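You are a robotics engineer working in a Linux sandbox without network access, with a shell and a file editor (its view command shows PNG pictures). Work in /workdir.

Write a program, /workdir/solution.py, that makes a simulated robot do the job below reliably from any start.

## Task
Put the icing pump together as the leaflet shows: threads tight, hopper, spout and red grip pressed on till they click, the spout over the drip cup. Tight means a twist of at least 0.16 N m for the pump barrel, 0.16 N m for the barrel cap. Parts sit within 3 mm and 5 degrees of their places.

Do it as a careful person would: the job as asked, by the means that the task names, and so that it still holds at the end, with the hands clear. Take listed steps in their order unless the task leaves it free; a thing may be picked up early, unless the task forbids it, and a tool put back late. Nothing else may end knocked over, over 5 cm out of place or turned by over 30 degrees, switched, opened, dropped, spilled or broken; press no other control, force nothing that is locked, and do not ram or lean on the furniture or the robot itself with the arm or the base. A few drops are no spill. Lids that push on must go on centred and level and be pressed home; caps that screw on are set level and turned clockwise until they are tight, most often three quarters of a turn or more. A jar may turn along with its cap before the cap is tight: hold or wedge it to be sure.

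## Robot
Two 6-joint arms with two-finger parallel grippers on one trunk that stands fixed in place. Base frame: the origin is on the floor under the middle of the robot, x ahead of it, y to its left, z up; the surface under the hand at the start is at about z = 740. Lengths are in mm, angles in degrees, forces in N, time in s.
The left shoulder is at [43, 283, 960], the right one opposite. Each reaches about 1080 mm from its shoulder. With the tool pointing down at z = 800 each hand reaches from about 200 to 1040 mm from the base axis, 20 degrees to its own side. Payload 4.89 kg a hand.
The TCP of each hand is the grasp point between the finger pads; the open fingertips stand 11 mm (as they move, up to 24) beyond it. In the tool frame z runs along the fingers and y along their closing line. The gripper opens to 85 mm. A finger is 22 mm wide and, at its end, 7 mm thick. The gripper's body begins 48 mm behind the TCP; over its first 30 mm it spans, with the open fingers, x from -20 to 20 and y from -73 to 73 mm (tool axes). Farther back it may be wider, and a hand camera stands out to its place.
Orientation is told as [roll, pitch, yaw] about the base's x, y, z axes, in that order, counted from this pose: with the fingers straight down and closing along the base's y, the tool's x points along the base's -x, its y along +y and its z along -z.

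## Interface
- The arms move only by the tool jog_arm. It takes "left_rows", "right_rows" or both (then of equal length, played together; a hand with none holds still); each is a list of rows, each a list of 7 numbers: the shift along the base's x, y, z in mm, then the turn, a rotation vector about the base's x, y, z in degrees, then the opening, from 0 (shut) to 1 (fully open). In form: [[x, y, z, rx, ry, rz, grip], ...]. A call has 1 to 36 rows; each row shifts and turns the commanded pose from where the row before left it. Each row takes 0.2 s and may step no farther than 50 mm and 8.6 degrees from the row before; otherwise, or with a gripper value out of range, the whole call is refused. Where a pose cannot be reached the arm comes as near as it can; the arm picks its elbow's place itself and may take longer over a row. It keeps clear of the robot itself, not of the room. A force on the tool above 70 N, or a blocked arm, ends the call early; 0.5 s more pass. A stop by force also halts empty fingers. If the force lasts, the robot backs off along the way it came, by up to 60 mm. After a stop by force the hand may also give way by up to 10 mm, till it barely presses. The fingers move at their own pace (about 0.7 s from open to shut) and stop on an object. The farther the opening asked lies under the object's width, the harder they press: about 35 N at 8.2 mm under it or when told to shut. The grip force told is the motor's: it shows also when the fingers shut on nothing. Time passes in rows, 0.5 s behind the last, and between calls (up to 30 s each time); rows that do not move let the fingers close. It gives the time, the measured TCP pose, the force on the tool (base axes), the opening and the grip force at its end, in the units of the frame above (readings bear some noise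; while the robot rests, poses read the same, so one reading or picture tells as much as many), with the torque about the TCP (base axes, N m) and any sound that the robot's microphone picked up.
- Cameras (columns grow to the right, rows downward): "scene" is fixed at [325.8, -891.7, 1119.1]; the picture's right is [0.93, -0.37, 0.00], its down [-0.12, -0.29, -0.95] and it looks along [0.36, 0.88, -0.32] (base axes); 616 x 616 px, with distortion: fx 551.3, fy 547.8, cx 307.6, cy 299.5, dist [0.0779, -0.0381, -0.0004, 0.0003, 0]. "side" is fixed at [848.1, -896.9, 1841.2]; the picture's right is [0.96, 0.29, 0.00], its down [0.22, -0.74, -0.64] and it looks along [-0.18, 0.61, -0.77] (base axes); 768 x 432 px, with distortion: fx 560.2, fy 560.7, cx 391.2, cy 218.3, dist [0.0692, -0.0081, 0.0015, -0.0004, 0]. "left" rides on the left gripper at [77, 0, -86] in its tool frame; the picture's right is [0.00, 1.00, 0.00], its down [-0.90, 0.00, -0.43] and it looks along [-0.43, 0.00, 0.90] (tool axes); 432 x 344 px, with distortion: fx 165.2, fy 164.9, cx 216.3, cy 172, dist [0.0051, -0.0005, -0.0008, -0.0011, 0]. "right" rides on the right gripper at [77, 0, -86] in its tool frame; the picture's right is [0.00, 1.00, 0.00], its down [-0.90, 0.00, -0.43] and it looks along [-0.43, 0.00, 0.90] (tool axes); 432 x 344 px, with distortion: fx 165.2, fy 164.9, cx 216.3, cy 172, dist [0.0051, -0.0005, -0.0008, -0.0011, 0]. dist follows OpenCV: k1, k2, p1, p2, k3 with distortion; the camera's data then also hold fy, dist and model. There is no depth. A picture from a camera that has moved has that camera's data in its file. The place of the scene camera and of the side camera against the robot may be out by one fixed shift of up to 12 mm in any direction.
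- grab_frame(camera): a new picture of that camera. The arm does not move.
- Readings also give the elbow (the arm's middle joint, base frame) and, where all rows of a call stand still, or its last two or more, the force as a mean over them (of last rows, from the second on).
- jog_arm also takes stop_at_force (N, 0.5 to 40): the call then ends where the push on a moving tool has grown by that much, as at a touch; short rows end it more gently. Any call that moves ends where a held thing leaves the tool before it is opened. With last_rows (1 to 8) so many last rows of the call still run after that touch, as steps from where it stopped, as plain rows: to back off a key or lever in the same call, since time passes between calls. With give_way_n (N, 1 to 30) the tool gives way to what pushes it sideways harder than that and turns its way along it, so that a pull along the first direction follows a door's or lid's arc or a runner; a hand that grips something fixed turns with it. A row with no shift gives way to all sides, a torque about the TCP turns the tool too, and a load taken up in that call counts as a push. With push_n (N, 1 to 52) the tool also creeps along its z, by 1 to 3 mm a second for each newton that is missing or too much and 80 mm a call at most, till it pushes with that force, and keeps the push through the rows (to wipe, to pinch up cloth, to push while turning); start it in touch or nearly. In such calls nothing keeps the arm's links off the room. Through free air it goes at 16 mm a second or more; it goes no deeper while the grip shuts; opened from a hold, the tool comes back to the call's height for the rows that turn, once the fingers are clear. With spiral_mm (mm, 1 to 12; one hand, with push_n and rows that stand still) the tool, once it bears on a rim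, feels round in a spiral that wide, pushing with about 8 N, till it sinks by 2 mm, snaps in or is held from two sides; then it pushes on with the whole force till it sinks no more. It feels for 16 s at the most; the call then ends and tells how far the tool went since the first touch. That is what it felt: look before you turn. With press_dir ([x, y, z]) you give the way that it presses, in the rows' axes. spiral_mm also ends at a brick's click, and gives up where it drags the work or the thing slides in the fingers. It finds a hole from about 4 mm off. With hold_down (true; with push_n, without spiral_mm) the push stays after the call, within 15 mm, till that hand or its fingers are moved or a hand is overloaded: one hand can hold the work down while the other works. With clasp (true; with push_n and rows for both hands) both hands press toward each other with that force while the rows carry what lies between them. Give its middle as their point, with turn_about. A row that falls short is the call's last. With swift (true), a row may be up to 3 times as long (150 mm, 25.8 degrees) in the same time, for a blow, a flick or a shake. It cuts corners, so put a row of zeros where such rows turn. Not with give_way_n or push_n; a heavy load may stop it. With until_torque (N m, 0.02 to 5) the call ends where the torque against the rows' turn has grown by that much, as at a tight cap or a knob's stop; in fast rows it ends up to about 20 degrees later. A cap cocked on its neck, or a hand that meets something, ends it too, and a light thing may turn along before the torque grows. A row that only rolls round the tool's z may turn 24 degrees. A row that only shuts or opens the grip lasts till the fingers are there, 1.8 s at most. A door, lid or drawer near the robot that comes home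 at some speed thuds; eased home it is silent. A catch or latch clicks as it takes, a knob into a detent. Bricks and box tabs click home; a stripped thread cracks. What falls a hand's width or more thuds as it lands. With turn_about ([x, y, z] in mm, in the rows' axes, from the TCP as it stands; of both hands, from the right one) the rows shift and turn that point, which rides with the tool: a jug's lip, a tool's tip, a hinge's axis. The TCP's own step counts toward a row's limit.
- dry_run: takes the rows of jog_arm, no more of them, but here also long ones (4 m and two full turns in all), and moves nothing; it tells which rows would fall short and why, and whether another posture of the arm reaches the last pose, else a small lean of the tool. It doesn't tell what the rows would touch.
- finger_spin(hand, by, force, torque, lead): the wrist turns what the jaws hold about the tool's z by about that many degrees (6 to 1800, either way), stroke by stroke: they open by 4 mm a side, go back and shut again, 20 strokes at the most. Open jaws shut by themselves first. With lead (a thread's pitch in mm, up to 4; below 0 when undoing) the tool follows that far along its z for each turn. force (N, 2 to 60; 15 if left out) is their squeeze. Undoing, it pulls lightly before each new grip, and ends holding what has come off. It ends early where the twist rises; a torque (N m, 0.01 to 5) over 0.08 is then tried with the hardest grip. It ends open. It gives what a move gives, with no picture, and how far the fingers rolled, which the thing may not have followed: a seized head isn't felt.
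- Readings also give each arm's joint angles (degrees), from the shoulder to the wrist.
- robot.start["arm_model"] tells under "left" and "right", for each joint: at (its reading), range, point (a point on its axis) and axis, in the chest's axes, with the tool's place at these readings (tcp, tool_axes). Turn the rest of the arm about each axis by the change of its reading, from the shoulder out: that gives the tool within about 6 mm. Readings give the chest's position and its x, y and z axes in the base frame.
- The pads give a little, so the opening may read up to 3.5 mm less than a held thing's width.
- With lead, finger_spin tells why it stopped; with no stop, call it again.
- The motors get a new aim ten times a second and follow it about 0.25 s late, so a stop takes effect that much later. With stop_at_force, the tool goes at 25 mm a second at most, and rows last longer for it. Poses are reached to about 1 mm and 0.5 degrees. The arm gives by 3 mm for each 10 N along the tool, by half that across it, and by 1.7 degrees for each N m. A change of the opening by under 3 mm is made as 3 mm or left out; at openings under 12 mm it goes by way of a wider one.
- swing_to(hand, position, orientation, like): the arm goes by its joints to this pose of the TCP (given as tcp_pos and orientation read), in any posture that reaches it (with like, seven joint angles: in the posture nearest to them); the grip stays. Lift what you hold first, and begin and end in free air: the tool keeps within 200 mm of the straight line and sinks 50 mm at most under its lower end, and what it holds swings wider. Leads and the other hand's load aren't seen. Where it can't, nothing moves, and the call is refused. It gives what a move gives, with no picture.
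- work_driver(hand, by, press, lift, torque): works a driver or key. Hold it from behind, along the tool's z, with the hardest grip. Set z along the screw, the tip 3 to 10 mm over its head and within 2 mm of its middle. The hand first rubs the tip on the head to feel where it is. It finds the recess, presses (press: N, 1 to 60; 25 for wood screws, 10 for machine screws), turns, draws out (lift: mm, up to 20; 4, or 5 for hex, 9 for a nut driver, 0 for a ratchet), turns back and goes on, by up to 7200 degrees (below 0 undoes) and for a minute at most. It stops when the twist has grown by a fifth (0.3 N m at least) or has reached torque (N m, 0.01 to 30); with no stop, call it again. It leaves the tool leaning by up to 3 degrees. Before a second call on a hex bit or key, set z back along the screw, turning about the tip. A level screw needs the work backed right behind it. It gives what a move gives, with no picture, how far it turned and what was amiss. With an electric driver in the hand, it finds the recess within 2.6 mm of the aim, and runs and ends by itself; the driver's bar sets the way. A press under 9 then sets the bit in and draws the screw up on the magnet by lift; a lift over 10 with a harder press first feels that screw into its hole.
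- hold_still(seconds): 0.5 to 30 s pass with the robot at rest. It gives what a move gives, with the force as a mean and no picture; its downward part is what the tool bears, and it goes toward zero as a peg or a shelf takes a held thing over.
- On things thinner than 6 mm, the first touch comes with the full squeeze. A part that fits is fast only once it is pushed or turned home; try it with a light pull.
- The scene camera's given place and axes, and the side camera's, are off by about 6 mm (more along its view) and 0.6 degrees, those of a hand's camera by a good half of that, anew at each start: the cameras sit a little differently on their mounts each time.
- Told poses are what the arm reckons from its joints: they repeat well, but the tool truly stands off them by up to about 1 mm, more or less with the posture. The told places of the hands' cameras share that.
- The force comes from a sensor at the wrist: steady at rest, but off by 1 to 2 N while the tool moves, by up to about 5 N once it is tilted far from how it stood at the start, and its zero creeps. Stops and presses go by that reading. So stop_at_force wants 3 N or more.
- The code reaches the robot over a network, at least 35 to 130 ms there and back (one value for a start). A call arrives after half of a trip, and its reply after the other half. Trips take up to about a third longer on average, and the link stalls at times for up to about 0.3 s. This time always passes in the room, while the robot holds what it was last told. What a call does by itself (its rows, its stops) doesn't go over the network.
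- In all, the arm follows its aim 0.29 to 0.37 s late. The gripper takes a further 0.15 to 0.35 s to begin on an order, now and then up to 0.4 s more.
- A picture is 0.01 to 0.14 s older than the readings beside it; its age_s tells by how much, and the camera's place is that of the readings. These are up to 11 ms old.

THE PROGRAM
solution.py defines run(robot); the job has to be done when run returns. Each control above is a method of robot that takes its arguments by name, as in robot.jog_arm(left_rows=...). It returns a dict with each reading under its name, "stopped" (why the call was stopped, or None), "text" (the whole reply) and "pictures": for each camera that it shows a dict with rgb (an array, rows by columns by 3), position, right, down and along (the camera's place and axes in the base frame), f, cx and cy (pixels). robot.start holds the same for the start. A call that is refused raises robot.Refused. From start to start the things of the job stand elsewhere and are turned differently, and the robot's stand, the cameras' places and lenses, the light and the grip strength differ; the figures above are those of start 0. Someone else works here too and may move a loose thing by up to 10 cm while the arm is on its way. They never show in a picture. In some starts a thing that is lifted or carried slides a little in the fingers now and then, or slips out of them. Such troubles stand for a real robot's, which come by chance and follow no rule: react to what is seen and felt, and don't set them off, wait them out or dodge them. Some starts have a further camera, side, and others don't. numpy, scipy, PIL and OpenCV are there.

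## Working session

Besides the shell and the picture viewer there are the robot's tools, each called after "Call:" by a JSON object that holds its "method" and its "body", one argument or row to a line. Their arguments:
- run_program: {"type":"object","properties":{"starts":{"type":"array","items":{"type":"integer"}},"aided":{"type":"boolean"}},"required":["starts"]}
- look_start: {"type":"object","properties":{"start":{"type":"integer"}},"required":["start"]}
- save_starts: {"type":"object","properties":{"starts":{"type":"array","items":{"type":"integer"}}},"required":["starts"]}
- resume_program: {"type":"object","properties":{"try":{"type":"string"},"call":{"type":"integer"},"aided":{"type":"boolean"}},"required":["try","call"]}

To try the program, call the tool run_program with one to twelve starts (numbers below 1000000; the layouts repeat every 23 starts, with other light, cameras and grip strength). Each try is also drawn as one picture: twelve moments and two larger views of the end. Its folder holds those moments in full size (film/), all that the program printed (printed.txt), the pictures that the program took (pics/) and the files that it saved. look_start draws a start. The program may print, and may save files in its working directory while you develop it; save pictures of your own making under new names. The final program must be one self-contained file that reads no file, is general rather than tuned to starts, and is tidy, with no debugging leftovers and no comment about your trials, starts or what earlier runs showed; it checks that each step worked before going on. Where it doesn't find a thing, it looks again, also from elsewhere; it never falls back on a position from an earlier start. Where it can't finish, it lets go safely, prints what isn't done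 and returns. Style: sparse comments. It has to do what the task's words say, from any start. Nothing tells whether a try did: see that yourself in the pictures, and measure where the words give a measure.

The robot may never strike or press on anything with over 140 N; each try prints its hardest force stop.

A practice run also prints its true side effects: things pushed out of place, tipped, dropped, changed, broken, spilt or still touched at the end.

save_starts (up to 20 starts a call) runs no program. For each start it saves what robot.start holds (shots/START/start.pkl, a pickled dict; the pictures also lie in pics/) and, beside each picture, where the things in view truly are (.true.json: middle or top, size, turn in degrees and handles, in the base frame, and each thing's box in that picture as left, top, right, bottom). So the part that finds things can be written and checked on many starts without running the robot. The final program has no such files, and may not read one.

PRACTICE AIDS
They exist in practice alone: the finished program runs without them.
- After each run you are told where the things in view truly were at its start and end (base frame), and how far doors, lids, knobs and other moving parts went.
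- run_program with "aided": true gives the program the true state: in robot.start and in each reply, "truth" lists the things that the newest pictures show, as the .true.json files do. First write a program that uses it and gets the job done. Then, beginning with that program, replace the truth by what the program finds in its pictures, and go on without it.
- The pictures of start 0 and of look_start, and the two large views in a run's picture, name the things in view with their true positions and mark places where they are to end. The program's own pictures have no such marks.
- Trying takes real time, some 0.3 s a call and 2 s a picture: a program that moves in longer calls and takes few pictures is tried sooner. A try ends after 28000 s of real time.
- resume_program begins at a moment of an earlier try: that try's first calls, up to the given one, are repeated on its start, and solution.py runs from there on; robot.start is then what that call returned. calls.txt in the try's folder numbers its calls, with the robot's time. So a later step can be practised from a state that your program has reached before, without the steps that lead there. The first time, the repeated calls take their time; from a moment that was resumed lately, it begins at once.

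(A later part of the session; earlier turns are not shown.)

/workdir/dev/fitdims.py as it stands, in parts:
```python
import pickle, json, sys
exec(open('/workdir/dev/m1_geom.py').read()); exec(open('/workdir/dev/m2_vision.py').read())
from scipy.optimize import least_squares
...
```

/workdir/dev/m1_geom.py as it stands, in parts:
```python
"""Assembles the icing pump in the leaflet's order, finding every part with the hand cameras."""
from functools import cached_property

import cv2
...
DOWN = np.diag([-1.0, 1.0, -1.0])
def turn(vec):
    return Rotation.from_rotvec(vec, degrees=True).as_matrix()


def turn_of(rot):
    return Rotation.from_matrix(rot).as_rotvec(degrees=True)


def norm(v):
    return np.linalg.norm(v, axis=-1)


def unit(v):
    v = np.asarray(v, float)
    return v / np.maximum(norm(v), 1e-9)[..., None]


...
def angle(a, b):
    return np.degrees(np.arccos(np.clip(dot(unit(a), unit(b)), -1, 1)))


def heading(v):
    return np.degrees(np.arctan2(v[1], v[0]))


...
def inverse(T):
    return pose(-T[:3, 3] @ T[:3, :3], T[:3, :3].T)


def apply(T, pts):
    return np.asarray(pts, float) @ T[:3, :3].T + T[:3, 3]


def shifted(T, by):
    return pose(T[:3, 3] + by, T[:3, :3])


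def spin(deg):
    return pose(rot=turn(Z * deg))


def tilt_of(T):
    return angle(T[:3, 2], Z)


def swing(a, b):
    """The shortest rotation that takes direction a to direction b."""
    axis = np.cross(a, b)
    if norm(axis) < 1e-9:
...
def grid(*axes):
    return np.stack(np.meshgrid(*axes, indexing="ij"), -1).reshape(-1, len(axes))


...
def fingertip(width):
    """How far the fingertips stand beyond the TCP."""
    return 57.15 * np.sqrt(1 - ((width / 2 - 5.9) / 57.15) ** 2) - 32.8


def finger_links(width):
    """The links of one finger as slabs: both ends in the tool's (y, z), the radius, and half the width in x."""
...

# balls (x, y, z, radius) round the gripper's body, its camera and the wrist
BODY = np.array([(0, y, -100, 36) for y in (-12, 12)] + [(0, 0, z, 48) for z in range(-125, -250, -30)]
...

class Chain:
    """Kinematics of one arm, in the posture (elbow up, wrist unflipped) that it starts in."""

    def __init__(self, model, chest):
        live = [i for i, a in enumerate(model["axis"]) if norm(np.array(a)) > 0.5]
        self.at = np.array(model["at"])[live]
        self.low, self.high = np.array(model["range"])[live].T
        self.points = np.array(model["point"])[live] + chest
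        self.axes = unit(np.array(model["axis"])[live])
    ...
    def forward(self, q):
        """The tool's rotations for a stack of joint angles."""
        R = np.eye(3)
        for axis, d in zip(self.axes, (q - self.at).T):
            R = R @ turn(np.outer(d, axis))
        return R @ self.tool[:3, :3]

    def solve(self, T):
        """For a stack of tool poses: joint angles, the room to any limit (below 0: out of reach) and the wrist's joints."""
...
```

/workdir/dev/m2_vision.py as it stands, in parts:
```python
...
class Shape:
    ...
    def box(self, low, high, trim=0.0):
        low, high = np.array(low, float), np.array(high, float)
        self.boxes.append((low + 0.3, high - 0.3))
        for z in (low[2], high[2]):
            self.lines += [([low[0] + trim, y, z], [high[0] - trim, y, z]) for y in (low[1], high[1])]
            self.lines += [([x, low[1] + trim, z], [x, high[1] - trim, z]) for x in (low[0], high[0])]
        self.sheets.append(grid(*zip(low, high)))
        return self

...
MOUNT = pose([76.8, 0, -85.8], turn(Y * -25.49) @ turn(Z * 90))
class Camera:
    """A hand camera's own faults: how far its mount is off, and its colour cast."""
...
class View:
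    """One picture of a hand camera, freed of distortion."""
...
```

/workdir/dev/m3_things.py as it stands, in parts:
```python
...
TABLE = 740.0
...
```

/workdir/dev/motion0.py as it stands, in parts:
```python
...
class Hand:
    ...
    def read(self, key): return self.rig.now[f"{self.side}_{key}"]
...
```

```bash
cd /workdir && sed -n '/^def run/,$p' runs/011_start40/solution.py | cut -c1-220; cut -c1-260 runs/011_start40/printed.txt | tail -50; cut -c1-400 runs/012_start40/printed.txt | head -24
```

```text
def run(robot):
    g = Rig(robot)
    T = {t['name']: t for t in robot.start['truth']}
    t = T['pump base']; B = pose([*t['centre'][:2], 740], turn(Z*t['yaw'])); byaw=t['yaw']
    g.left.go(top([450, 550, 1050]))
    KEYS=('tcp_pos','orientation','force','ft_torque','width','grip_force','joint angles','elbow','mean force')
    def rep(h, tag):
        r=g.now; ex={k:v for k,v in r.items() if k not in('text','pictures','truth','time_s','stopped') and 'chest' not in k and 'joints allow' not in k and 'stopped in' not in k and not any(k.endswith(a) for a in KEYS)}
        tt={t['name']:t for t in r.get('truth',[])}
        print('  ',tag, 'part', (apply(inverse(B),(h.pose@h.held)[:3,3])).round(1), 'yaw',h.read('orientation')[2], 'F', h.read('force'), 'M', h.read('ft_torque'), 'w',h.read('width'), ex)
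    def pick(h, n, w, dep, sq=10, yaw=0, R=np.eye(3), off=0):
        t=T[n]; c=np.array(t['centre']); hh=t['size'][2]
        P=pose(c-R[:,2]*hh/2, R@turn(Z*yaw))
        G=P@pose([0,off,hh-dep+tip(w)],DOWN)
        h.opening=min(1,(w+20)/85); h.over(G@pose([0,0,-45])); h.go(G, step=10, stop_at_force=8)
        print(n,'width',h.grip(max(0,w-sq)),h.read('grip_force'))
        h.held=inverse(h.pose)@P; h.held[1,3]=-off; h.w=h.read('width')
    def put(h, xy, z0, z1, yaw):
        G=lambda z: pose(apply(B,[*xy,z]),turn(Z*yaw))@inverse(h.held)
        h.over(G(z0+12), z=1020); h.pic(); h.go(G(z1-2), step=2, stop_at_force=5); rep(h,'down')
    def press(h, n, rows=4, **k):
        h.play([], rows, push_n=n, **k); rep(h,f'push {n} {k}')
    def screw(h, n=8):
        tot=0
        for lim in (0.2,0.3,0.5,0.8):
          for k in range(n):
            if h.joints[5]>110:
                h.grip(h.w+10); A=h.aim; h.play([A@spin(-a) for a in np.arange(1,13)*22]); h.grip(h.w-12)
            A=h.pose; h.aim=A; q0=h.joints[5]; m=int((170-q0)/5)
            r=h.play([A@spin(a) for a in np.arange(1,min(m,36)+1)*5], 0, push_n=6, until_torque=lim); tot+=h.joints[5]-q0; rep(h,'turn %.0f lim %.1f'%(tot,lim))
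            if r['stopped']: break
          for k in range(4):
            A=h.aim; h.play([A@spin(2)],2); tot+=2; rep(h,'step')
          break
        h.grip(h.w+10); rep(h,'open')
    def leave(h):
        h.grip(h.w+12); h.go(shifted(h.aim,Z*100)); h.pic()
        if 0: print('   truth', [(t['name'],apply(inverse(B),t['centre']).round(1).tolist(),t['yaw'],t['tilt']) for t in g.robot.grab_frame(camera='scene')['truth'] if norm(apply(inverse(B),t['centre'])[:2])<130])
    h=g.right
    def poke(h, xy, z, w, yaw, forces):
        h.grip(w); h.held=pose([0,0,tip(w)],DOWN)
        G=lambda z: pose(apply(B,[*xy,z]),turn(Z*yaw))@inverse(h.held)
        h.over(G(z+10), z=1000); h.go(G(z-5),step=2,stop_at_force=4); rep(h,'touch')
        for f in forces: press(h,f,6)
        h.go(G(z+10)); h.go(G(z-5),step=2,stop_at_force=4); rep(h,'touch'); h.go(shifted(h.aim,Z*60))
    if T['spout']['tilt']<3:
        t=T['spout']; t['centre']=np.array(t['centre'])+turn(Z*t['yaw'])@[0,32.5,0]
        pick(h,'spout',36,50,yaw=t['yaw']-90); put(h,(85,30),74,48,byaw-90); press(h,10); press(h,20); press(h,30); press(h,40); leave(h)
        poke(h,(85,15),128,0,byaw,(20,40))
        return
    pick(h,'pump barrel',40,20); put(h,(10,30),59,50,150); screw(h,12); leave(h)
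    pick(h,'piston',8,20); put(h,(10,30),125,58,0); leave(h)
    pick(h,'barrel cap',49,11,R=turn(Y*-13)); put(h,(10,30),159,110,150); screw(h,12); leave(h)
    h.go(top([450,-550,1050])); h=g.left
    pick(h,'gasket ring',52,7,sq=4); put(h,(-78,30),92,50,byaw); leave(h)
    pick(h,'hopper',5,16,off=-41.5); put(h,(-78,30),92,58,byaw-90); leave(h)
    poke(h,(-78,30),148,76,byaw,(10,20,30,40,50))
   down part [10.1 30.9 56.2] yaw 150.2 F [0.2, 0.0, 0.7] M [0.11, 0.01, 0.01] w 40.0 {}
   turn 180 lim 0.2 part [10.3 30.2 55.1] yaw -29.7 F [0.7, 2.0, 5.8] M [0.03, 0.08, 0.05] w 40.0 {}
   turn 285 lim 0.2 part [10.2 30.1 54.6] yaw -135.1 F [0.3, 3.0, 3.3] M [-0.08, -0.01, 0.05] w 40.0 {}
   turn 465 lim 0.2 part [10.8 30.2 50.8] yaw -50.7 F [1.5, 3.5, 5.8] M [-0.27, 0.23, 0.02] w 39.6 {}
   turn 550 lim 0.2 part [11.4 29.9 50.3] yaw -136.0 F [0.0, 2.5, 5.4] M [0.02, -0.16, 0.05] w 39.6 {}
   turn 731 lim 0.2 part [10.3 29.6 46.2] yaw -52.0 F [-0.4, 3.5, 8.5] M [-0.32, 0.15, 0.05] w 38.5 {}
   turn 815 lim 0.2 part [10.4 29.7 45.7] yaw -136.8 F [0.2, 2.3, 5.6] M [0.11, 0.23, 0.04] w 38.5 {}
   turn 995 lim 0.2 part [10.4 29.9 41.6] yaw -53.0 F [-0.8, 4.7, 6.5] M [-0.25, 0.29, 0.03] w 39.2 {}
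   STOPPED stopped in row 16 (right hand): the torque grew by the amount asked; the commanded pose is
   turn 1070 lim 0.2 part [ 9.8 30.1 41.1] yaw -127.2 F [-0.4, -0.6, 0.6] M [-0.06, 0.05, -0.14] w 39.2 {}
   step part [ 9.8 30.  41.2] yaw -128.1 F [0.2, 0.5, -0.3] M [-0.1, 0.0, 0.28] w 39.2 {}
   step part [ 9.8 30.  41.2] yaw -130.2 F [0.0, 0.4, -0.1] M [-0.07, 0.01, 0.3] w 39.2 {}
   step part [ 9.8 30.  41.1] yaw -132.2 F [0.2, 0.2, 0.1] M [-0.02, 0.01, 0.29] w 39.2 {}
   step part [ 9.7 30.  41.1] yaw -134.4 F [-0.6, 1.0, 0.1] M [-0.14, -0.1, 0.29] w 39.2 {}
   open part [ 9.7 30.  41.1] yaw -134.9 F [-0.6, 0.8, 0.1] M [-0.09, -0.08, -0.01] w 50.3 {}
piston width 8.1 40.0
   STOPPED stopped in row 6 (right hand): the force on the tool changed by as much as was asked; the 
   down part [10.9 30.2 60.3] yaw 1.0 F [0.3, 0.2, -0.2] M [0.01, 0.0, 0.01] w 8.1 {}
barrel cap width 49.6 38.0
   STOPPED stopped in row 27 (right hand): the force on the tool changed by as much as was asked; the
   down part [ 10.3  30.  121.1] yaw 149.8 F [0.4, -0.5, 0.5] M [0.13, 0.05, 0.01] w 49.6 {}
   turn 180 lim 0.2 part [ 10.   30.7 120. ] yaw -30.2 F [-5.0, 1.3, 7.1] M [-0.24, 0.28, 0.04] w 49.6 {}
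   turn 285 lim 0.2 part [ 10.7  30.3 119.2] yaw -135.0 F [-2.9, 0.7, 4.7] M [0.11, 0.37, 0.03] w 49.6 {}
   turn 465 lim 0.2 part [ 10.2  31.5 115.5] yaw -51.1 F [-3.3, 2.0, 4.3] M [0.38, 0.24, 0.03] w 48.5 {}
   turn 549 lim 0.2 part [ 11.3  30.4 114.9] yaw -136.0 F [-0.5, 1.1, 5.5] M [-0.02, -0.3, 0.05] w 48.5 {}
   turn 729 lim 0.2 part [ 10.2  30.8 110.2] yaw -52.1 F [-4.6, -1.7, 6.6] M [0.04, 0.03, 0.0] w 49.2 {}
   turn 814 lim 0.2 part [ 10.9  30.4 109.4] yaw -137.2 F [-1.9, -1.3, 5.6] M [-0.07, -0.01, 0.04] w 48.8 {}
   turn 994 lim 0.2 part [ 10.3  31.1 105.8] yaw -53.2 F [-3.6, -0.2, 3.9] M [-0.06, 0.01, 0.05] w 49.6 {}
   STOPPED stopped in row 16 (right hand): the torque grew by the amount asked; the commanded pose is
   turn 1069 lim 0.2 part [ 10.8  30.3 105.4] yaw -127.2 F [-0.8, 0.5, 0.2] M [-0.12, -0.09, -0.27] w 49.6 {}
   step part [ 10.7  30.4 105.4] yaw -128.2 F [-0.1, 0.2, -0.3] M [-0.02, -0.05, 0.27] w 49.6 {}
   step part [ 10.8  30.2 105.4] yaw -130.3 F [-0.3, 0.1, -0.2] M [-0.18, -0.28, 0.26] w 49.6 {}
   step part [ 10.8  30.1 105.4] yaw -132.5 F [-0.2, 0.4, -0.2] M [-0.19, -0.26, 0.23] w 49.6 {}
   step part [ 10.8  30.1 105.4] yaw -134.1 F [-0.2, 1.0, -0.1] M [-0.39, -0.19, 0.27] w 49.6 {}
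   open part [ 10.9  30.3 105.4] yaw -134.6 F [0.2, 0.3, -0.2] M [-0.03, 0.02, -0.01] w 59.6 {}
gasket ring width 51.1 10.1
   down part [-78.3  29.8  49.4] yaw 46.0 F [0.2, 0.6, 0.7] M [-0.1, 0.03, 0.02] w 51.1 {}
hopper width 4.8 36.7
   STOPPED stopped in row 26 (left hand): the force on the tool changed by as much as was asked; the 
   down part [-78.9  29.8  60.3] yaw -43.9 F [-0.2, 0.2, 0.5] M [-0.01, 0.0, 0.03] w 4.8 {}
   STOPPED stopped in row 7 (left hand): the force on the tool changed by as much as was asked; the c
   touch part [-77.6  30.1 147.9] yaw 46.0 F [0.0, -0.1, 0.9] M [0.01, 0.04, 0.02] w 75.8 {}
   push 10 {} part [-77.7  29.7 147. ] yaw 46.0 F [-1.3, 1.5, 10.9] M [0.05, 0.17, 0.02] w 77.3 {}
   push 20 {} part [-77.7  29.8 146.3] yaw 46.0 F [-1.4, 1.9, 19.8] M [0.08, 0.18, 0.01] w 78.4 {}
   push 30 {} part [-77.4  29.8 144.5] yaw 46.0 F [-2.5, 3.5, 30.1] M [0.26, 0.47, 0.01] w 80.3 {'heard': 'snap'}
   push 40 {} part [-77.5  29.6 143.9] yaw 46.0 F [-3.7, 3.8, 39.4] M [0.41, 0.59, -0.01] w 82.1 {}
   push 50 {} part [-77.6  29.6 142.5] yaw 46.0 F [-5.5, 5.4, 49.5] M [0.48, 0.74, 0.01] w 84.0 {}
   STOPPED stopped in row 2 (left hand): the held thing left the tool; the commanded pose is now the 
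   STOPPED stopped in row 3 (left hand): the force on the tool changed by as much as was asked; the c
   touch part [-77.4  28.7 146.7] yaw 45.9 F [1.3, 0.2, 0.6] M [-0.09, 0.09, 0.01] w 75.8 {}
start 20.5 [587.0, 53.3, 874.1] 150.2 0.7 0.01 40.0 35.6 [(777.0, 46.0), (834.0, 63.0)] {'stopped': "stopped in row 10 (right hand): the force on the tool changed by as much as was asked; the commanded pose now lies on the row's line, as far along as the tool got", 'stopped in row 10 (right hand)': "the force on the tool changed by as much as was asked; the commanded pose now lies on the row's lin
spin 97.4 [587.5, 53.5, 869.5] 26.7 -0.2 0.01 60.3 0.1 [(777.0, 46.0), (828.0, 70.0)] {'stopped': 'the twist at the wrist rose to the torque asked for', 'fingers rolled': 1063.0, 'strokes': 8}
spin 110.4 [587.6, 53.5, 869.7] 22.9 -0.3 -0.01 58.1 0.0 [(777.0, 46.0), (828.0, 67.0)] {'stopped': 'the twist at the wrist rose to the torque asked for', 'fingers rolled': 0.0, 'strokes': 2}
spin 123.6 [587.9, 53.6, 869.8] 21.2 -0.6 0.01 58.1 0.1 [(777.0, 46.0), (828.0, 65.0)] {'stopped': 'the twist at the wrist rose to the torque asked for', 'fingers rolled': 0.0, 'strokes': 2}
shut 125.9 [587.9, 53.6, 869.8] 21.2 -0.3 -0.01 38.9 39.5 [(777.0, 46.0), (828.0, 65.0)] {'stopped': None}
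step 127.4 [588.0, 53.6, 869.8] 18.0 -0.1 0.32 38.9 39.2 [(777.0, 46.0), (828.0, 62.0)] {'stopped': None}
step 128.8 [588.1, 53.7, 869.8] 14.8 -0.3 0.87 38.9 39.5 [(777.0, 46.0), (828.0, 62.0)] {'stopped': None}
step 130.3 [588.0, 53.6, 869.7] 10.6 -0.8 0.69 39.6 39.5 [(777.0, 46.0), (828.0, 62.0)] {'stopped': None}
step 131.8 [588.0, 53.5, 869.7] 6.4 -0.5 0.63 40.0 39.8 [(777.0, 46.0), (828.0, 62.0)] {'stopped': None}
step 133.2 [587.9, 53.4, 869.6] 2.0 -0.1 0.5 40.0 40.2 [(777.0, 46.0), (828.0, 62.0)] {'stopped': None}
step 134.7 [587.9, 53.4, 869.6] -2.1 -0.1 0.35 39.6 40.2 [(777.0, 46.0), (828.0, 62.0)] {'stopped': None}
step 136.2 [587.8, 53.3, 869.7] -6.4 0.2 0.26 39.6 39.6 [(777.0, 46.0), (828.0, 62.0)] {'stopped': None}
```

```bash
cd /workdir && python - <<'E'
import re
s=open('dev/m1_geom.py').read()
a=s.index('# balls (x, y, z, radius)'); b=s.index('class Chain:')
s=s[:a]+'''def finger_distance(pts, width):
    """How near these points, given in the tool's frame, come to the fingers."""
    pts = pts[(abs(pts[:, 0]) < 45) & (pts[:, 2] < 50)]
    yz, least = np.c_[abs(pts[:, 1]), pts[:, 2]], 25.0
    for a, b, r, half in finger_links(width) if len(pts) else ():
        way = np.subtract(b, a)
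        side = norm(yz - a - np.clip((yz - a) @ way / (way @ way), 0, 1)[:, None] * way) - r
        least = min(least, np.hypot(np.maximum(side, 0), np.maximum(abs(pts[:, 0]) - half, 0)).min())
    return least


def finger_balls(width):
    y, z = width / 2, fingertip(width)
    one = np.array([(0, y + 6, z - 10, 13), (0, y + 8, z - 30, 14), (0, y + 16, z - 50, 19), (0, 45, -65, 22), (0, 12, -66, 24)])
    return np.vstack([one, one * [1, -1, 1, 1]])


# balls (x, y, z, radius) round the gripper's body, its camera and the wrist
BODY = np.array([(0, y, -100, 36) for y in (-12, 12)] + [(0, 0, z, 48) for z in range(-125, -250, -30)]
                + [(82, 0, -96, 26), (55, 0, -112, 16), (-45, 0, -105, 20)], float)


'''+s[b:]
s=s.replace('''def shifted(T, by):
    return pose(T[:3, 3] + by, T[:3, :3])
''','''def carry(poses, pts):
    """The same points as each of a stack of poses places them."""
    return pts @ poses[:, :3, :3].transpose(0, 2, 1) + poses[:, None, :3, 3]


def shifted(T, by):
    return pose(by) @ T


def backed(T, by):
    return T @ pose(-Z * by)


def blend(A, B, share):
    return pose(A[:3, 3] + share * (B[:3, 3] - A[:3, 3]), turn(share * turn_of(B[:3, :3] @ A[:3, :3].T)) @ A[:3, :3])
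''')
s=s.replace('''def tilt_of(T):
    return angle(T[:3, 2], Z)
''','''def tilt_of(T):
    return angle(T[..., :3, 2], Z)


def short_of(value, enough):
    return np.maximum(enough - value, 0)
''')
s=s.replace("from functools import cached_property\n","from collections import namedtuple\nfrom functools import cached_property, lru_cache\n")
open('dev/m1_geom.py','w').write(s)

s=open('dev/m2_vision.py').read()
s=s.replace('''        self.sheets.append(grid(*zip(low, high)))
''','''        xs, ys = (np.arange(low[k], high[k], 4) for k in (0, 1))
        self.sheets += [grid(*zip(low, high)), grid(xs, [low[1], high[1]], [high[2] - 2]), grid([low[0], high[0]], ys, [high[2] - 2])]
''')
open('dev/m2_vision.py','w').write(s)

s=open('dev/m3_things.py').read()
s+='''

# Where a part is gripped: its width there, from low to high along its axis, how far off the axis, from which sides
# if not from any, and the opening to ask for. The first hold of each part is the one it is fitted with.
Hold = namedtuple("Hold", "width low high offset sides squeeze", defaults=(0, None, 0))
HOLDS = {
    "barrel": [Hold(40, 17, 75)],
    "piston": [Hold(7.8, 17, 99), Hold(30.4, 2, 14)],
    "cap": [Hold(49.6, 0, 16)],
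    "collar": [Hold(23.6, 0, 14)],
    "grip": [Hold(35.8, 15, 25), Hold(22, 0, 11)],
    "inlet valve": [Hold(12.7, 15, 38), Hold(23.8, 2, 13)],
    "outlet valve": [Hold(12, 15, 38), Hold(16, 2, 13)],
    "ring": [Hold(51.8, 0, 9, squeeze=47.3)],
    "cup": [Hold(49, 2, 30)],
    "spout": [Hold(10, 55, 75, sides=(90, -90)), Hold(35.8, 0, 44)],
    "hopper": [Hold(4.8, 60, 88, offset=-42)],
    "lid": [Hold(19.6, 13, 30)],
}

# A part's place on the base, in the leaflet's order. Heights of its foot: where it is clear of all below, where it
# rests loosely and where it ends. tips: the height on the part that the fingertips reach down to.
Seat = namedtuple("Seat", "x y clear rest home tips fixing", defaults=(None,))
SEATS = {
    "barrel": Seat(10, 30, 60, 56, 50, 50, "screw"),
    "piston": Seat(10, 30, 125, 60, 60, 73, None),
    "cap": Seat(10, 30, 160, 121, 115, 3.5, "screw"),
    "collar": Seat(10, 30, 160, 131, 131, 3, None),
    "grip": Seat(10, 30, 160, 149.3, 148, 10, "press"),
    "inlet valve": Seat(-78, 30, 74, 50, 50, 27, None),
    "outlet valve": Seat(85, 30, 74, 50, 50, 27, None),
    "ring": Seat(-78, 30, 88, 50, 50, 2, None),
    "cup": Seat(85, -46, 24, 18, 18, 14, None),
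    "spout": Seat(85, 30, 88, 51.3, 50.3, 54, "press"),
    "hopper": Seat(-78, 30, 88, 60.3, 59, 70, "press"),
    "lid": Seat(-78, 30, 147, 140, 140, 15, None),
}
'''
open('dev/m3_things.py','w').write(s)
E
cat > dev/m4_motion.py <<'E'


# ---------------------------------------------------------------- moving

SAFE = TABLE + 120


class Trouble(Exception):
    """A step went wrong in a way that another look and another try may put right."""


class Room:
    """What a hand must keep clear of."""

    def __init__(self, things, floor, wall):
        self.floor, self.wall = floor, wall
        self.points = np.vstack([np.zeros((1, 3))] + [apply(t.pose, t.shape.skin) for t in things])
        self.tree = cKDTree(self.points)

    def arm(self, chain, poses, balls=BODY):
        """For a stack of tool poses: joint angles, the room to the arm's limits and the gap round its wrist and these balls."""
        q, slack, wrist = chain.solve(poses)
        centres = np.concatenate([carry(poses, balls[:, :3]), wrist], 1)
        gap = np.minimum(self.tree.query(centres, distance_upper_bound=110)[0], centres[..., 2] - self.floor(centres, 10))
        gap = np.minimum(gap, self.wall - centres[..., 0]) - np.r_[balls[:, 3], [62] * wrist.shape[1]]
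        return q, slack, gap.min(1)

    def strain(self, chain, *stacks):
        """How awkward it is to take up these poses one after the other; infinite where it cannot be done."""
        worst = 0
        for poses in stacks:
            q, slack, gap = self.arm(chain, poses)
            cost = 0.3 * short_of(slack, 25) + 0.5 * short_of(gap, 30)
            worst = np.maximum(worst, np.where((slack > 4) & (gap > 5), cost, np.inf))
        return worst

    def fingers(self, poses, width):
        """How near the fingers come to anything at any of these poses."""
        near = self.points[self.tree.query_ball_point(poses[0][:3, 3], 160)]
        return min(finger_distance(apply(inverse(T), near), width) for T in poses)


class Rig:
    """The robot, its newest readings and what it has heard."""

    def __init__(self, robot):
        self.robot, self.now, self.snaps = robot, robot.start, 0

    def call(self, control, **args):
        try:
            reply = getattr(self.robot, control)(**args)
        except self.robot.Refused as refusal:
            raise Trouble(f"{control} was refused: {refusal}") from refusal
        self.now = {**self.now, **reply}
        self.snaps += any(word in str(reply.get("heard")) for word in ("snap", "click"))
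        return reply


class Hand:
    """One arm with its gripper and camera. held is the thing in it, and hold that thing's pose in the tool's frame."""

    def __init__(self, rig, side):
        self.rig, self.side, self.sign = rig, side, 1 if side == "left" else -1
        self.chain = Chain(rig.now["arm_model"][side], np.array(rig.now["chest position"]))
        self.camera, self.aim, self.opening = Camera(), self.pose, 85.0
        self.held = self.hold = self.gripped = None

    @property
    def pose(self):
        now = self.rig.now
        return pose(now[f"{self.side}_tcp_pos"], Rotation.from_euler("xyz", now[f"{self.side}_orientation"], degrees=True).as_matrix() @ DOWN)

    @property
    def width(self):
        return self.rig.now[f"{self.side}_width"]

    def view(self):
        return View(self.rig.call("grab_frame", camera=self.side)["pictures"][self.side], self.camera, self.width)

    def play(self, path, still=1, **options):
        """Moves through these poses and tells why it stopped early, if it did."""
        rows, stopped = [], None
        for A, B in zip([self.aim] + path, path):
            rows.append([*(B[:3, 3] - A[:3, 3]), *turn_of(B[:3, :3] @ A[:3, :3].T), self.opening / 85])
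        rows = np.array(rows + [[0] * 6 + [self.opening / 85]] * still).tolist()
        while rows and not stopped:
            stopped = self.rig.call("jog_arm", **{f"{self.side}_rows": rows[:36]}, **options)["stopped"]
            rows = rows[36:]
        end = path[-1] if path else self.aim
        astray = stopped or "push_n" in options or norm(self.pose[:3, 3] - end[:3, 3]) > 1.5
        self.aim = self.pose if astray else blend(end, self.pose, 0.4 * bool(path))
        if self.held and ("left the tool" in (stopped or "") or self.width < self.gripped - 2.5):
            self.held.pose, name, self.held = self.pose @ self.hold, self.held.name, None
            raise Trouble(f"the {name} slipped out")
        return stopped

    def line(self, A, B, step):
        """Poses from A to B. Wide turns go by the joints, so that none runs into its limit."""
        qa, qb = self.chain.solve([A, B])[0]
        n = int(np.ceil(max(norm(B[:3, 3] - A[:3, 3]) / step, 1)))
        while True:
            shares = np.arange(1, n + 1) / n
            path = [blend(A, B, share) for share in shares]
            if abs(qb - qa)[3:].max() > 45:
                for T, rot in zip(path[:-1], self.chain.forward(qa + np.outer(shares, qb - qa))):
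                    T[:3, :3] = rot
            widest = max(norm(turn_of(b[:3, :3] @ a[:3, :3].T)) for a, b in zip([A] + path, path))
            if widest <= 8:
                return path
            n = max(n + 1, int(n * widest / 8))

    def go(self, B, step=25, path=None):
        """Goes to B through free air."""
        for _ in range(3):
            stopped = self.play(path or self.line(self.aim, B, step))
            if stopped and "left the tool" not in stopped:
                raise Trouble(f"the {self.side} hand was stopped: {stopped}")
            if not stopped and norm(self.pose[:3, 3] - B[:3, 3]) < 2 and angle(self.pose[:3, 0], B[:3, 0]) < 2:
                return
            path = None
        raise Trouble(f"the {self.side} hand did not get where it was sent")

    def feel(self, B, force=5, step=2):
        """Creeps towards B and tells whether it touched something on the way."""
        stopped = self.play(self.line(self.aim, B, step), stop_at_force=force)
        return self.feel(B, force, step) if "left the tool" in (stopped or "") else bool(stopped)

    def travel(self, B, room):
        """Goes up, over and down to B, no higher than it must."""
        balls = np.vstack([BODY, finger_balls(self.width), finger_balls(self.opening)])
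        if self.held:
            skin = self.held.shape.skin
            balls = np.vstack([balls, np.pad(apply(self.hold, skin[::len(skin) // 120 + 1]), ((0, 0), (0, 1)))])
        ends = np.array([self.aim, B])
        lifts = SAFE - (carry(ends, balls[:, :3])[..., 2] - balls[:, 3]).min(1)
        inward = unit((self.chain.points[0] - ends[:, :3, 3]) * [1, 1, 0])
        least = np.minimum(room.arm(self.chain, ends, balls)[2], 10) - 3
        for need, pull, rise in grid([18, 8], [0, 50, 110, 200], range(0, 240, 25)):
            a, b = (shifted(T, Z * max(0, lift + rise) + pull * way) for T, lift, way in zip(ends, lifts, inward))
            legs = [self.line(*pair, 25) for pair in ((ends[0], a), (a, b), (b, B))]
            for leg, enough in zip(legs, (least[0], need, least[1])):
                q, slack, gap = room.arm(self.chain, np.array(leg[:1] + leg), balls)
                if slack.min() < 0 or gap.min() < enough or abs(np.diff(q, axis=0)).max() > 40:
                    break
            else:
                return self.go(B, path=legs[0] + [a] + legs[1] + [b] + legs[2])
        raise Trouble(f"the {self.side} hand has no clear way")

    def open(self, width):
        self.opening = float(np.clip(width, 0, 85))
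        self.play([])

    def let_go(self, width):
        """Opens, leaving what it held where it is, and backs away along the fingers."""
        if self.held:
            self.held.pose, self.held = self.pose @ self.hold, None
        self.open(width)
        self.go(backed(self.aim, 50), step=12)


def view_pose(target, yaw, distance, lean):
    """The tool's pose from which its camera shows the target well clear of the fingers."""
    rot = turn(Z * yaw) @ turn(-Y * lean) @ DOWN
    return pose(target - rot @ (np.array([-0.14, 0, 0.99]) * distance + MOUNT[:3, 3]), rot)


def view_poses(hand, room, target, count=3, distance=200):
    """Poses that show the target from sides as far apart as the arm and the room allow."""
    ways = grid(range(0, 360, 20), distance + np.array([0, 40, 80]), [0, 15, 30])
    poses = np.array([view_pose(target, *way) for way in ways])
    q, slack, gap = room.arm(hand.chain, poses, np.vstack([BODY, finger_balls(85)]))
    sides = unit(carry(poses, MOUNT[None, :3, 3])[:, 0] - target)
    hidden = room.tree.query(target + sides[:, None] * np.arange(60, 200, 12)[:, None])[0].min(1) < 14
    cost = (ways[:, 1] - distance) / 8 + abs(ways[:, 2] - 15) / 4 + 0.3 * short_of(slack, 20) + 25 * hidden
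    cost[(slack < 4) | (gap < (75 if hand.held else 30))] = np.inf
    taken = []
    for _ in range(count):
        apart = np.min([angle(sides, sides[i]) for i in taken], 0) if taken else abs(q[:, 5]) / 20
        taken.append(np.argmin(cost - np.minimum(apart, 40)))
    now = hand.chain.solve(hand.aim)[0][0, 5]
    taken = sorted({i for i in taken if np.isfinite(cost[i])}, key=lambda i: q[i, 5] * -np.sign(now))
    return poses[taken]


# ---------------------------------------------------------------- choosing a grasp

# tool: the tool's pose in the part's frame; goal: where the part is to go; seats: whether that is its seat
Grasp = namedtuple("Grasp", "cost tool hold opening goal seats")
TIP_CORNERS = grid([-11, 11], [-1, 1], [0, -8])


def from_above(hold, tips):
    return pose([0, hold.offset, tips + fingertip(hold.width)], DOWN)


@lru_cache(maxsize=None)
def pad_places(hold, pitch):
    """Tool poses that meet the hold at this pitch to the part's axis, and how much of it each has well within the pads."""
    rot, band = turn(Y * pitch) @ DOWN, np.outer(np.arange(hold.low + 0.5, hold.high), Z) + Y * hold.offset
    tips = grid(np.arange(-16, 17, 2.0), [hold.offset], np.arange(hold.low - 12, hold.high + 12, 2.0))
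    x, _, z = ((band - tips[:, None]) @ rot).transpose(2, 0, 1)
    weight = np.clip(np.minimum(np.minimum(11 - abs(x), -z), 32 + z) / 6, 0, 1)
    cover = weight.sum(1)
    merit = 3 * np.sqrt(np.minimum(cover, 20)) - (abs(x * weight).sum(1) + abs((z + 11) * weight).sum(1)) / (cover + 0.1) / 4
    poses = np.tile(pose(rot=rot), (len(tips), 1, 1))
    poses[:, :3, 3] = tips - rot[:, 2] * fingertip(hold.width)
    return poses[cover > 4], merit[cover > 4]


def tip_corners(width, opening):
    return np.vstack([TIP_CORNERS * [1, w / 2 + out, 1] + Z * fingertip(w) for w in (width, opening) for out in (0, 7)])


def candidates(part, floor, rests):
    """Grasps that keep off the floor, where the part lies and at each rest; without rests, the grasps that fit it."""
    found, up = [], part.pose[2, :3]
    for hold in HOLDS[part.name][:None if rests else 1]:
        corners = tip_corners(hold.width, hold.width + 12)
        for pitch in range(-180, 180, 5) if rests else [0]:
            poses, merits = pad_places(hold, pitch)
            if not rests:
                poses = np.array([from_above(hold, SEATS[part.name].tips + higher) for higher in (0, 1, 2, 3.5)])
                merits = 12 - np.arange(len(poses))
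            for side in hold.sides or heading(up) + np.arange(0, 360, 15) if len(poses) else ():
                here = part.pose @ spin(side)
                rot = (here @ poses[0])[:3, :3]
                if rot[2, 2] > -0.48 or abs(rot[2, 1]) > 0.45:
                    continue
                gap = floor.gap(carry(here @ poses, corners), 3)
                cost = (angle(rot[:, 2], -Z) / 25) ** 2 + 40 * rot[2, 1] ** 2 - merits + short_of(gap, 4) * bool(rests)
                for rest in rests or [None]:
                    lower, extra = gap, 0
                    if rests:
                        rest = rest @ spin(-side * part.round)
                        there = rest @ spin(side) @ poses
                        if there[0, 2, 2] > -0.48 or abs(there[0, 2, 1]) > 0.3:
                            continue
                        lower = np.minimum(gap, carry(there, corners)[..., 2].min(1))
                        extra = (angle(there[0, :3, 2], -Z) / 25) ** 2 + short_of(lower, 4)
                    total = np.where(lower > 1.4, cost + extra, np.inf)
                    found += [(total[i], spin(side) @ poses[i], hold, rest) for i in np.argsort(total)[:2] if np.isfinite(total[i])]
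    return sorted(found, key=lambda f: f[0])


def best_place(hand, room, goals, tool, width, costs=0):
    """Of these poses for a part that is held with this tool pose, the one that is easiest to reach, and its cost."""
    poses = goals @ tool
    strain = costs + room.strain(hand.chain, poses, backed(poses, 50), shifted(poses, Z * 50))
    best = np.inf, None
    for i in np.argsort(strain)[:24]:
        if strain[i] < best[0]:
            gap = room.fingers([poses[i], backed(poses[i], 15), backed(poses[i], 35), shifted(poses[i], Z * 20)], width)
            cost = strain[i] + short_of(gap, 12)
            if gap > 2 and cost < best[0]:
                best = cost, goals[i]
    return best


def plan_grasp(hand, part, room, rests, places):
    """The best way to take the part and put it down again. places(rest) gives poses that it may go to, and their costs."""
    found = candidates(part, room.floor, rests)
    if not found:
        return None
    poses = part.pose @ np.array([f[1] for f in found])
    costs = np.array([f[0] for f in found]) + room.strain(hand.chain, poses, backed(poses, 50), shifted(poses, Z * 45))
    own, best, tried = part.shape.skin, None, 0
    for i in np.argsort(costs):
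        if not np.isfinite(costs[i]) or tried > 40 or best and costs[i] >= best.cost:
            break
        _, tool, hold, rest = found[i]
        mine, way_in = apply(inverse(tool), own), [poses[i], backed(poses[i], 15), backed(poses[i], 35)]
        if finger_distance(mine, hold.width + 3) < 0.5:
            continue
        gaps = []
        for opening in (hold.width + 16, hold.width + 9):
            to_own = min(finger_distance(mine + Z * back, opening) for back in (0, 12, 24))
            gaps.append((min(room.fingers(way_in, opening), to_own + 5 if to_own > 1.5 else 0), opening))
        gap, opening = max(gaps)
        cost = costs[i] + short_of(gap, 12)
        if gap > 2.5 and not (best and cost >= best.cost):
            tried += 1
            goals, extra = places(rest)
            more, goal = best_place(hand, room, goals, tool, hold.width + 10, extra)
            if goal is not None and not (best and cost + more >= best.cost):
                best = Grasp(cost + more, tool, hold, opening, goal, not rests)
    return best
E
```

```text
(no output)
```

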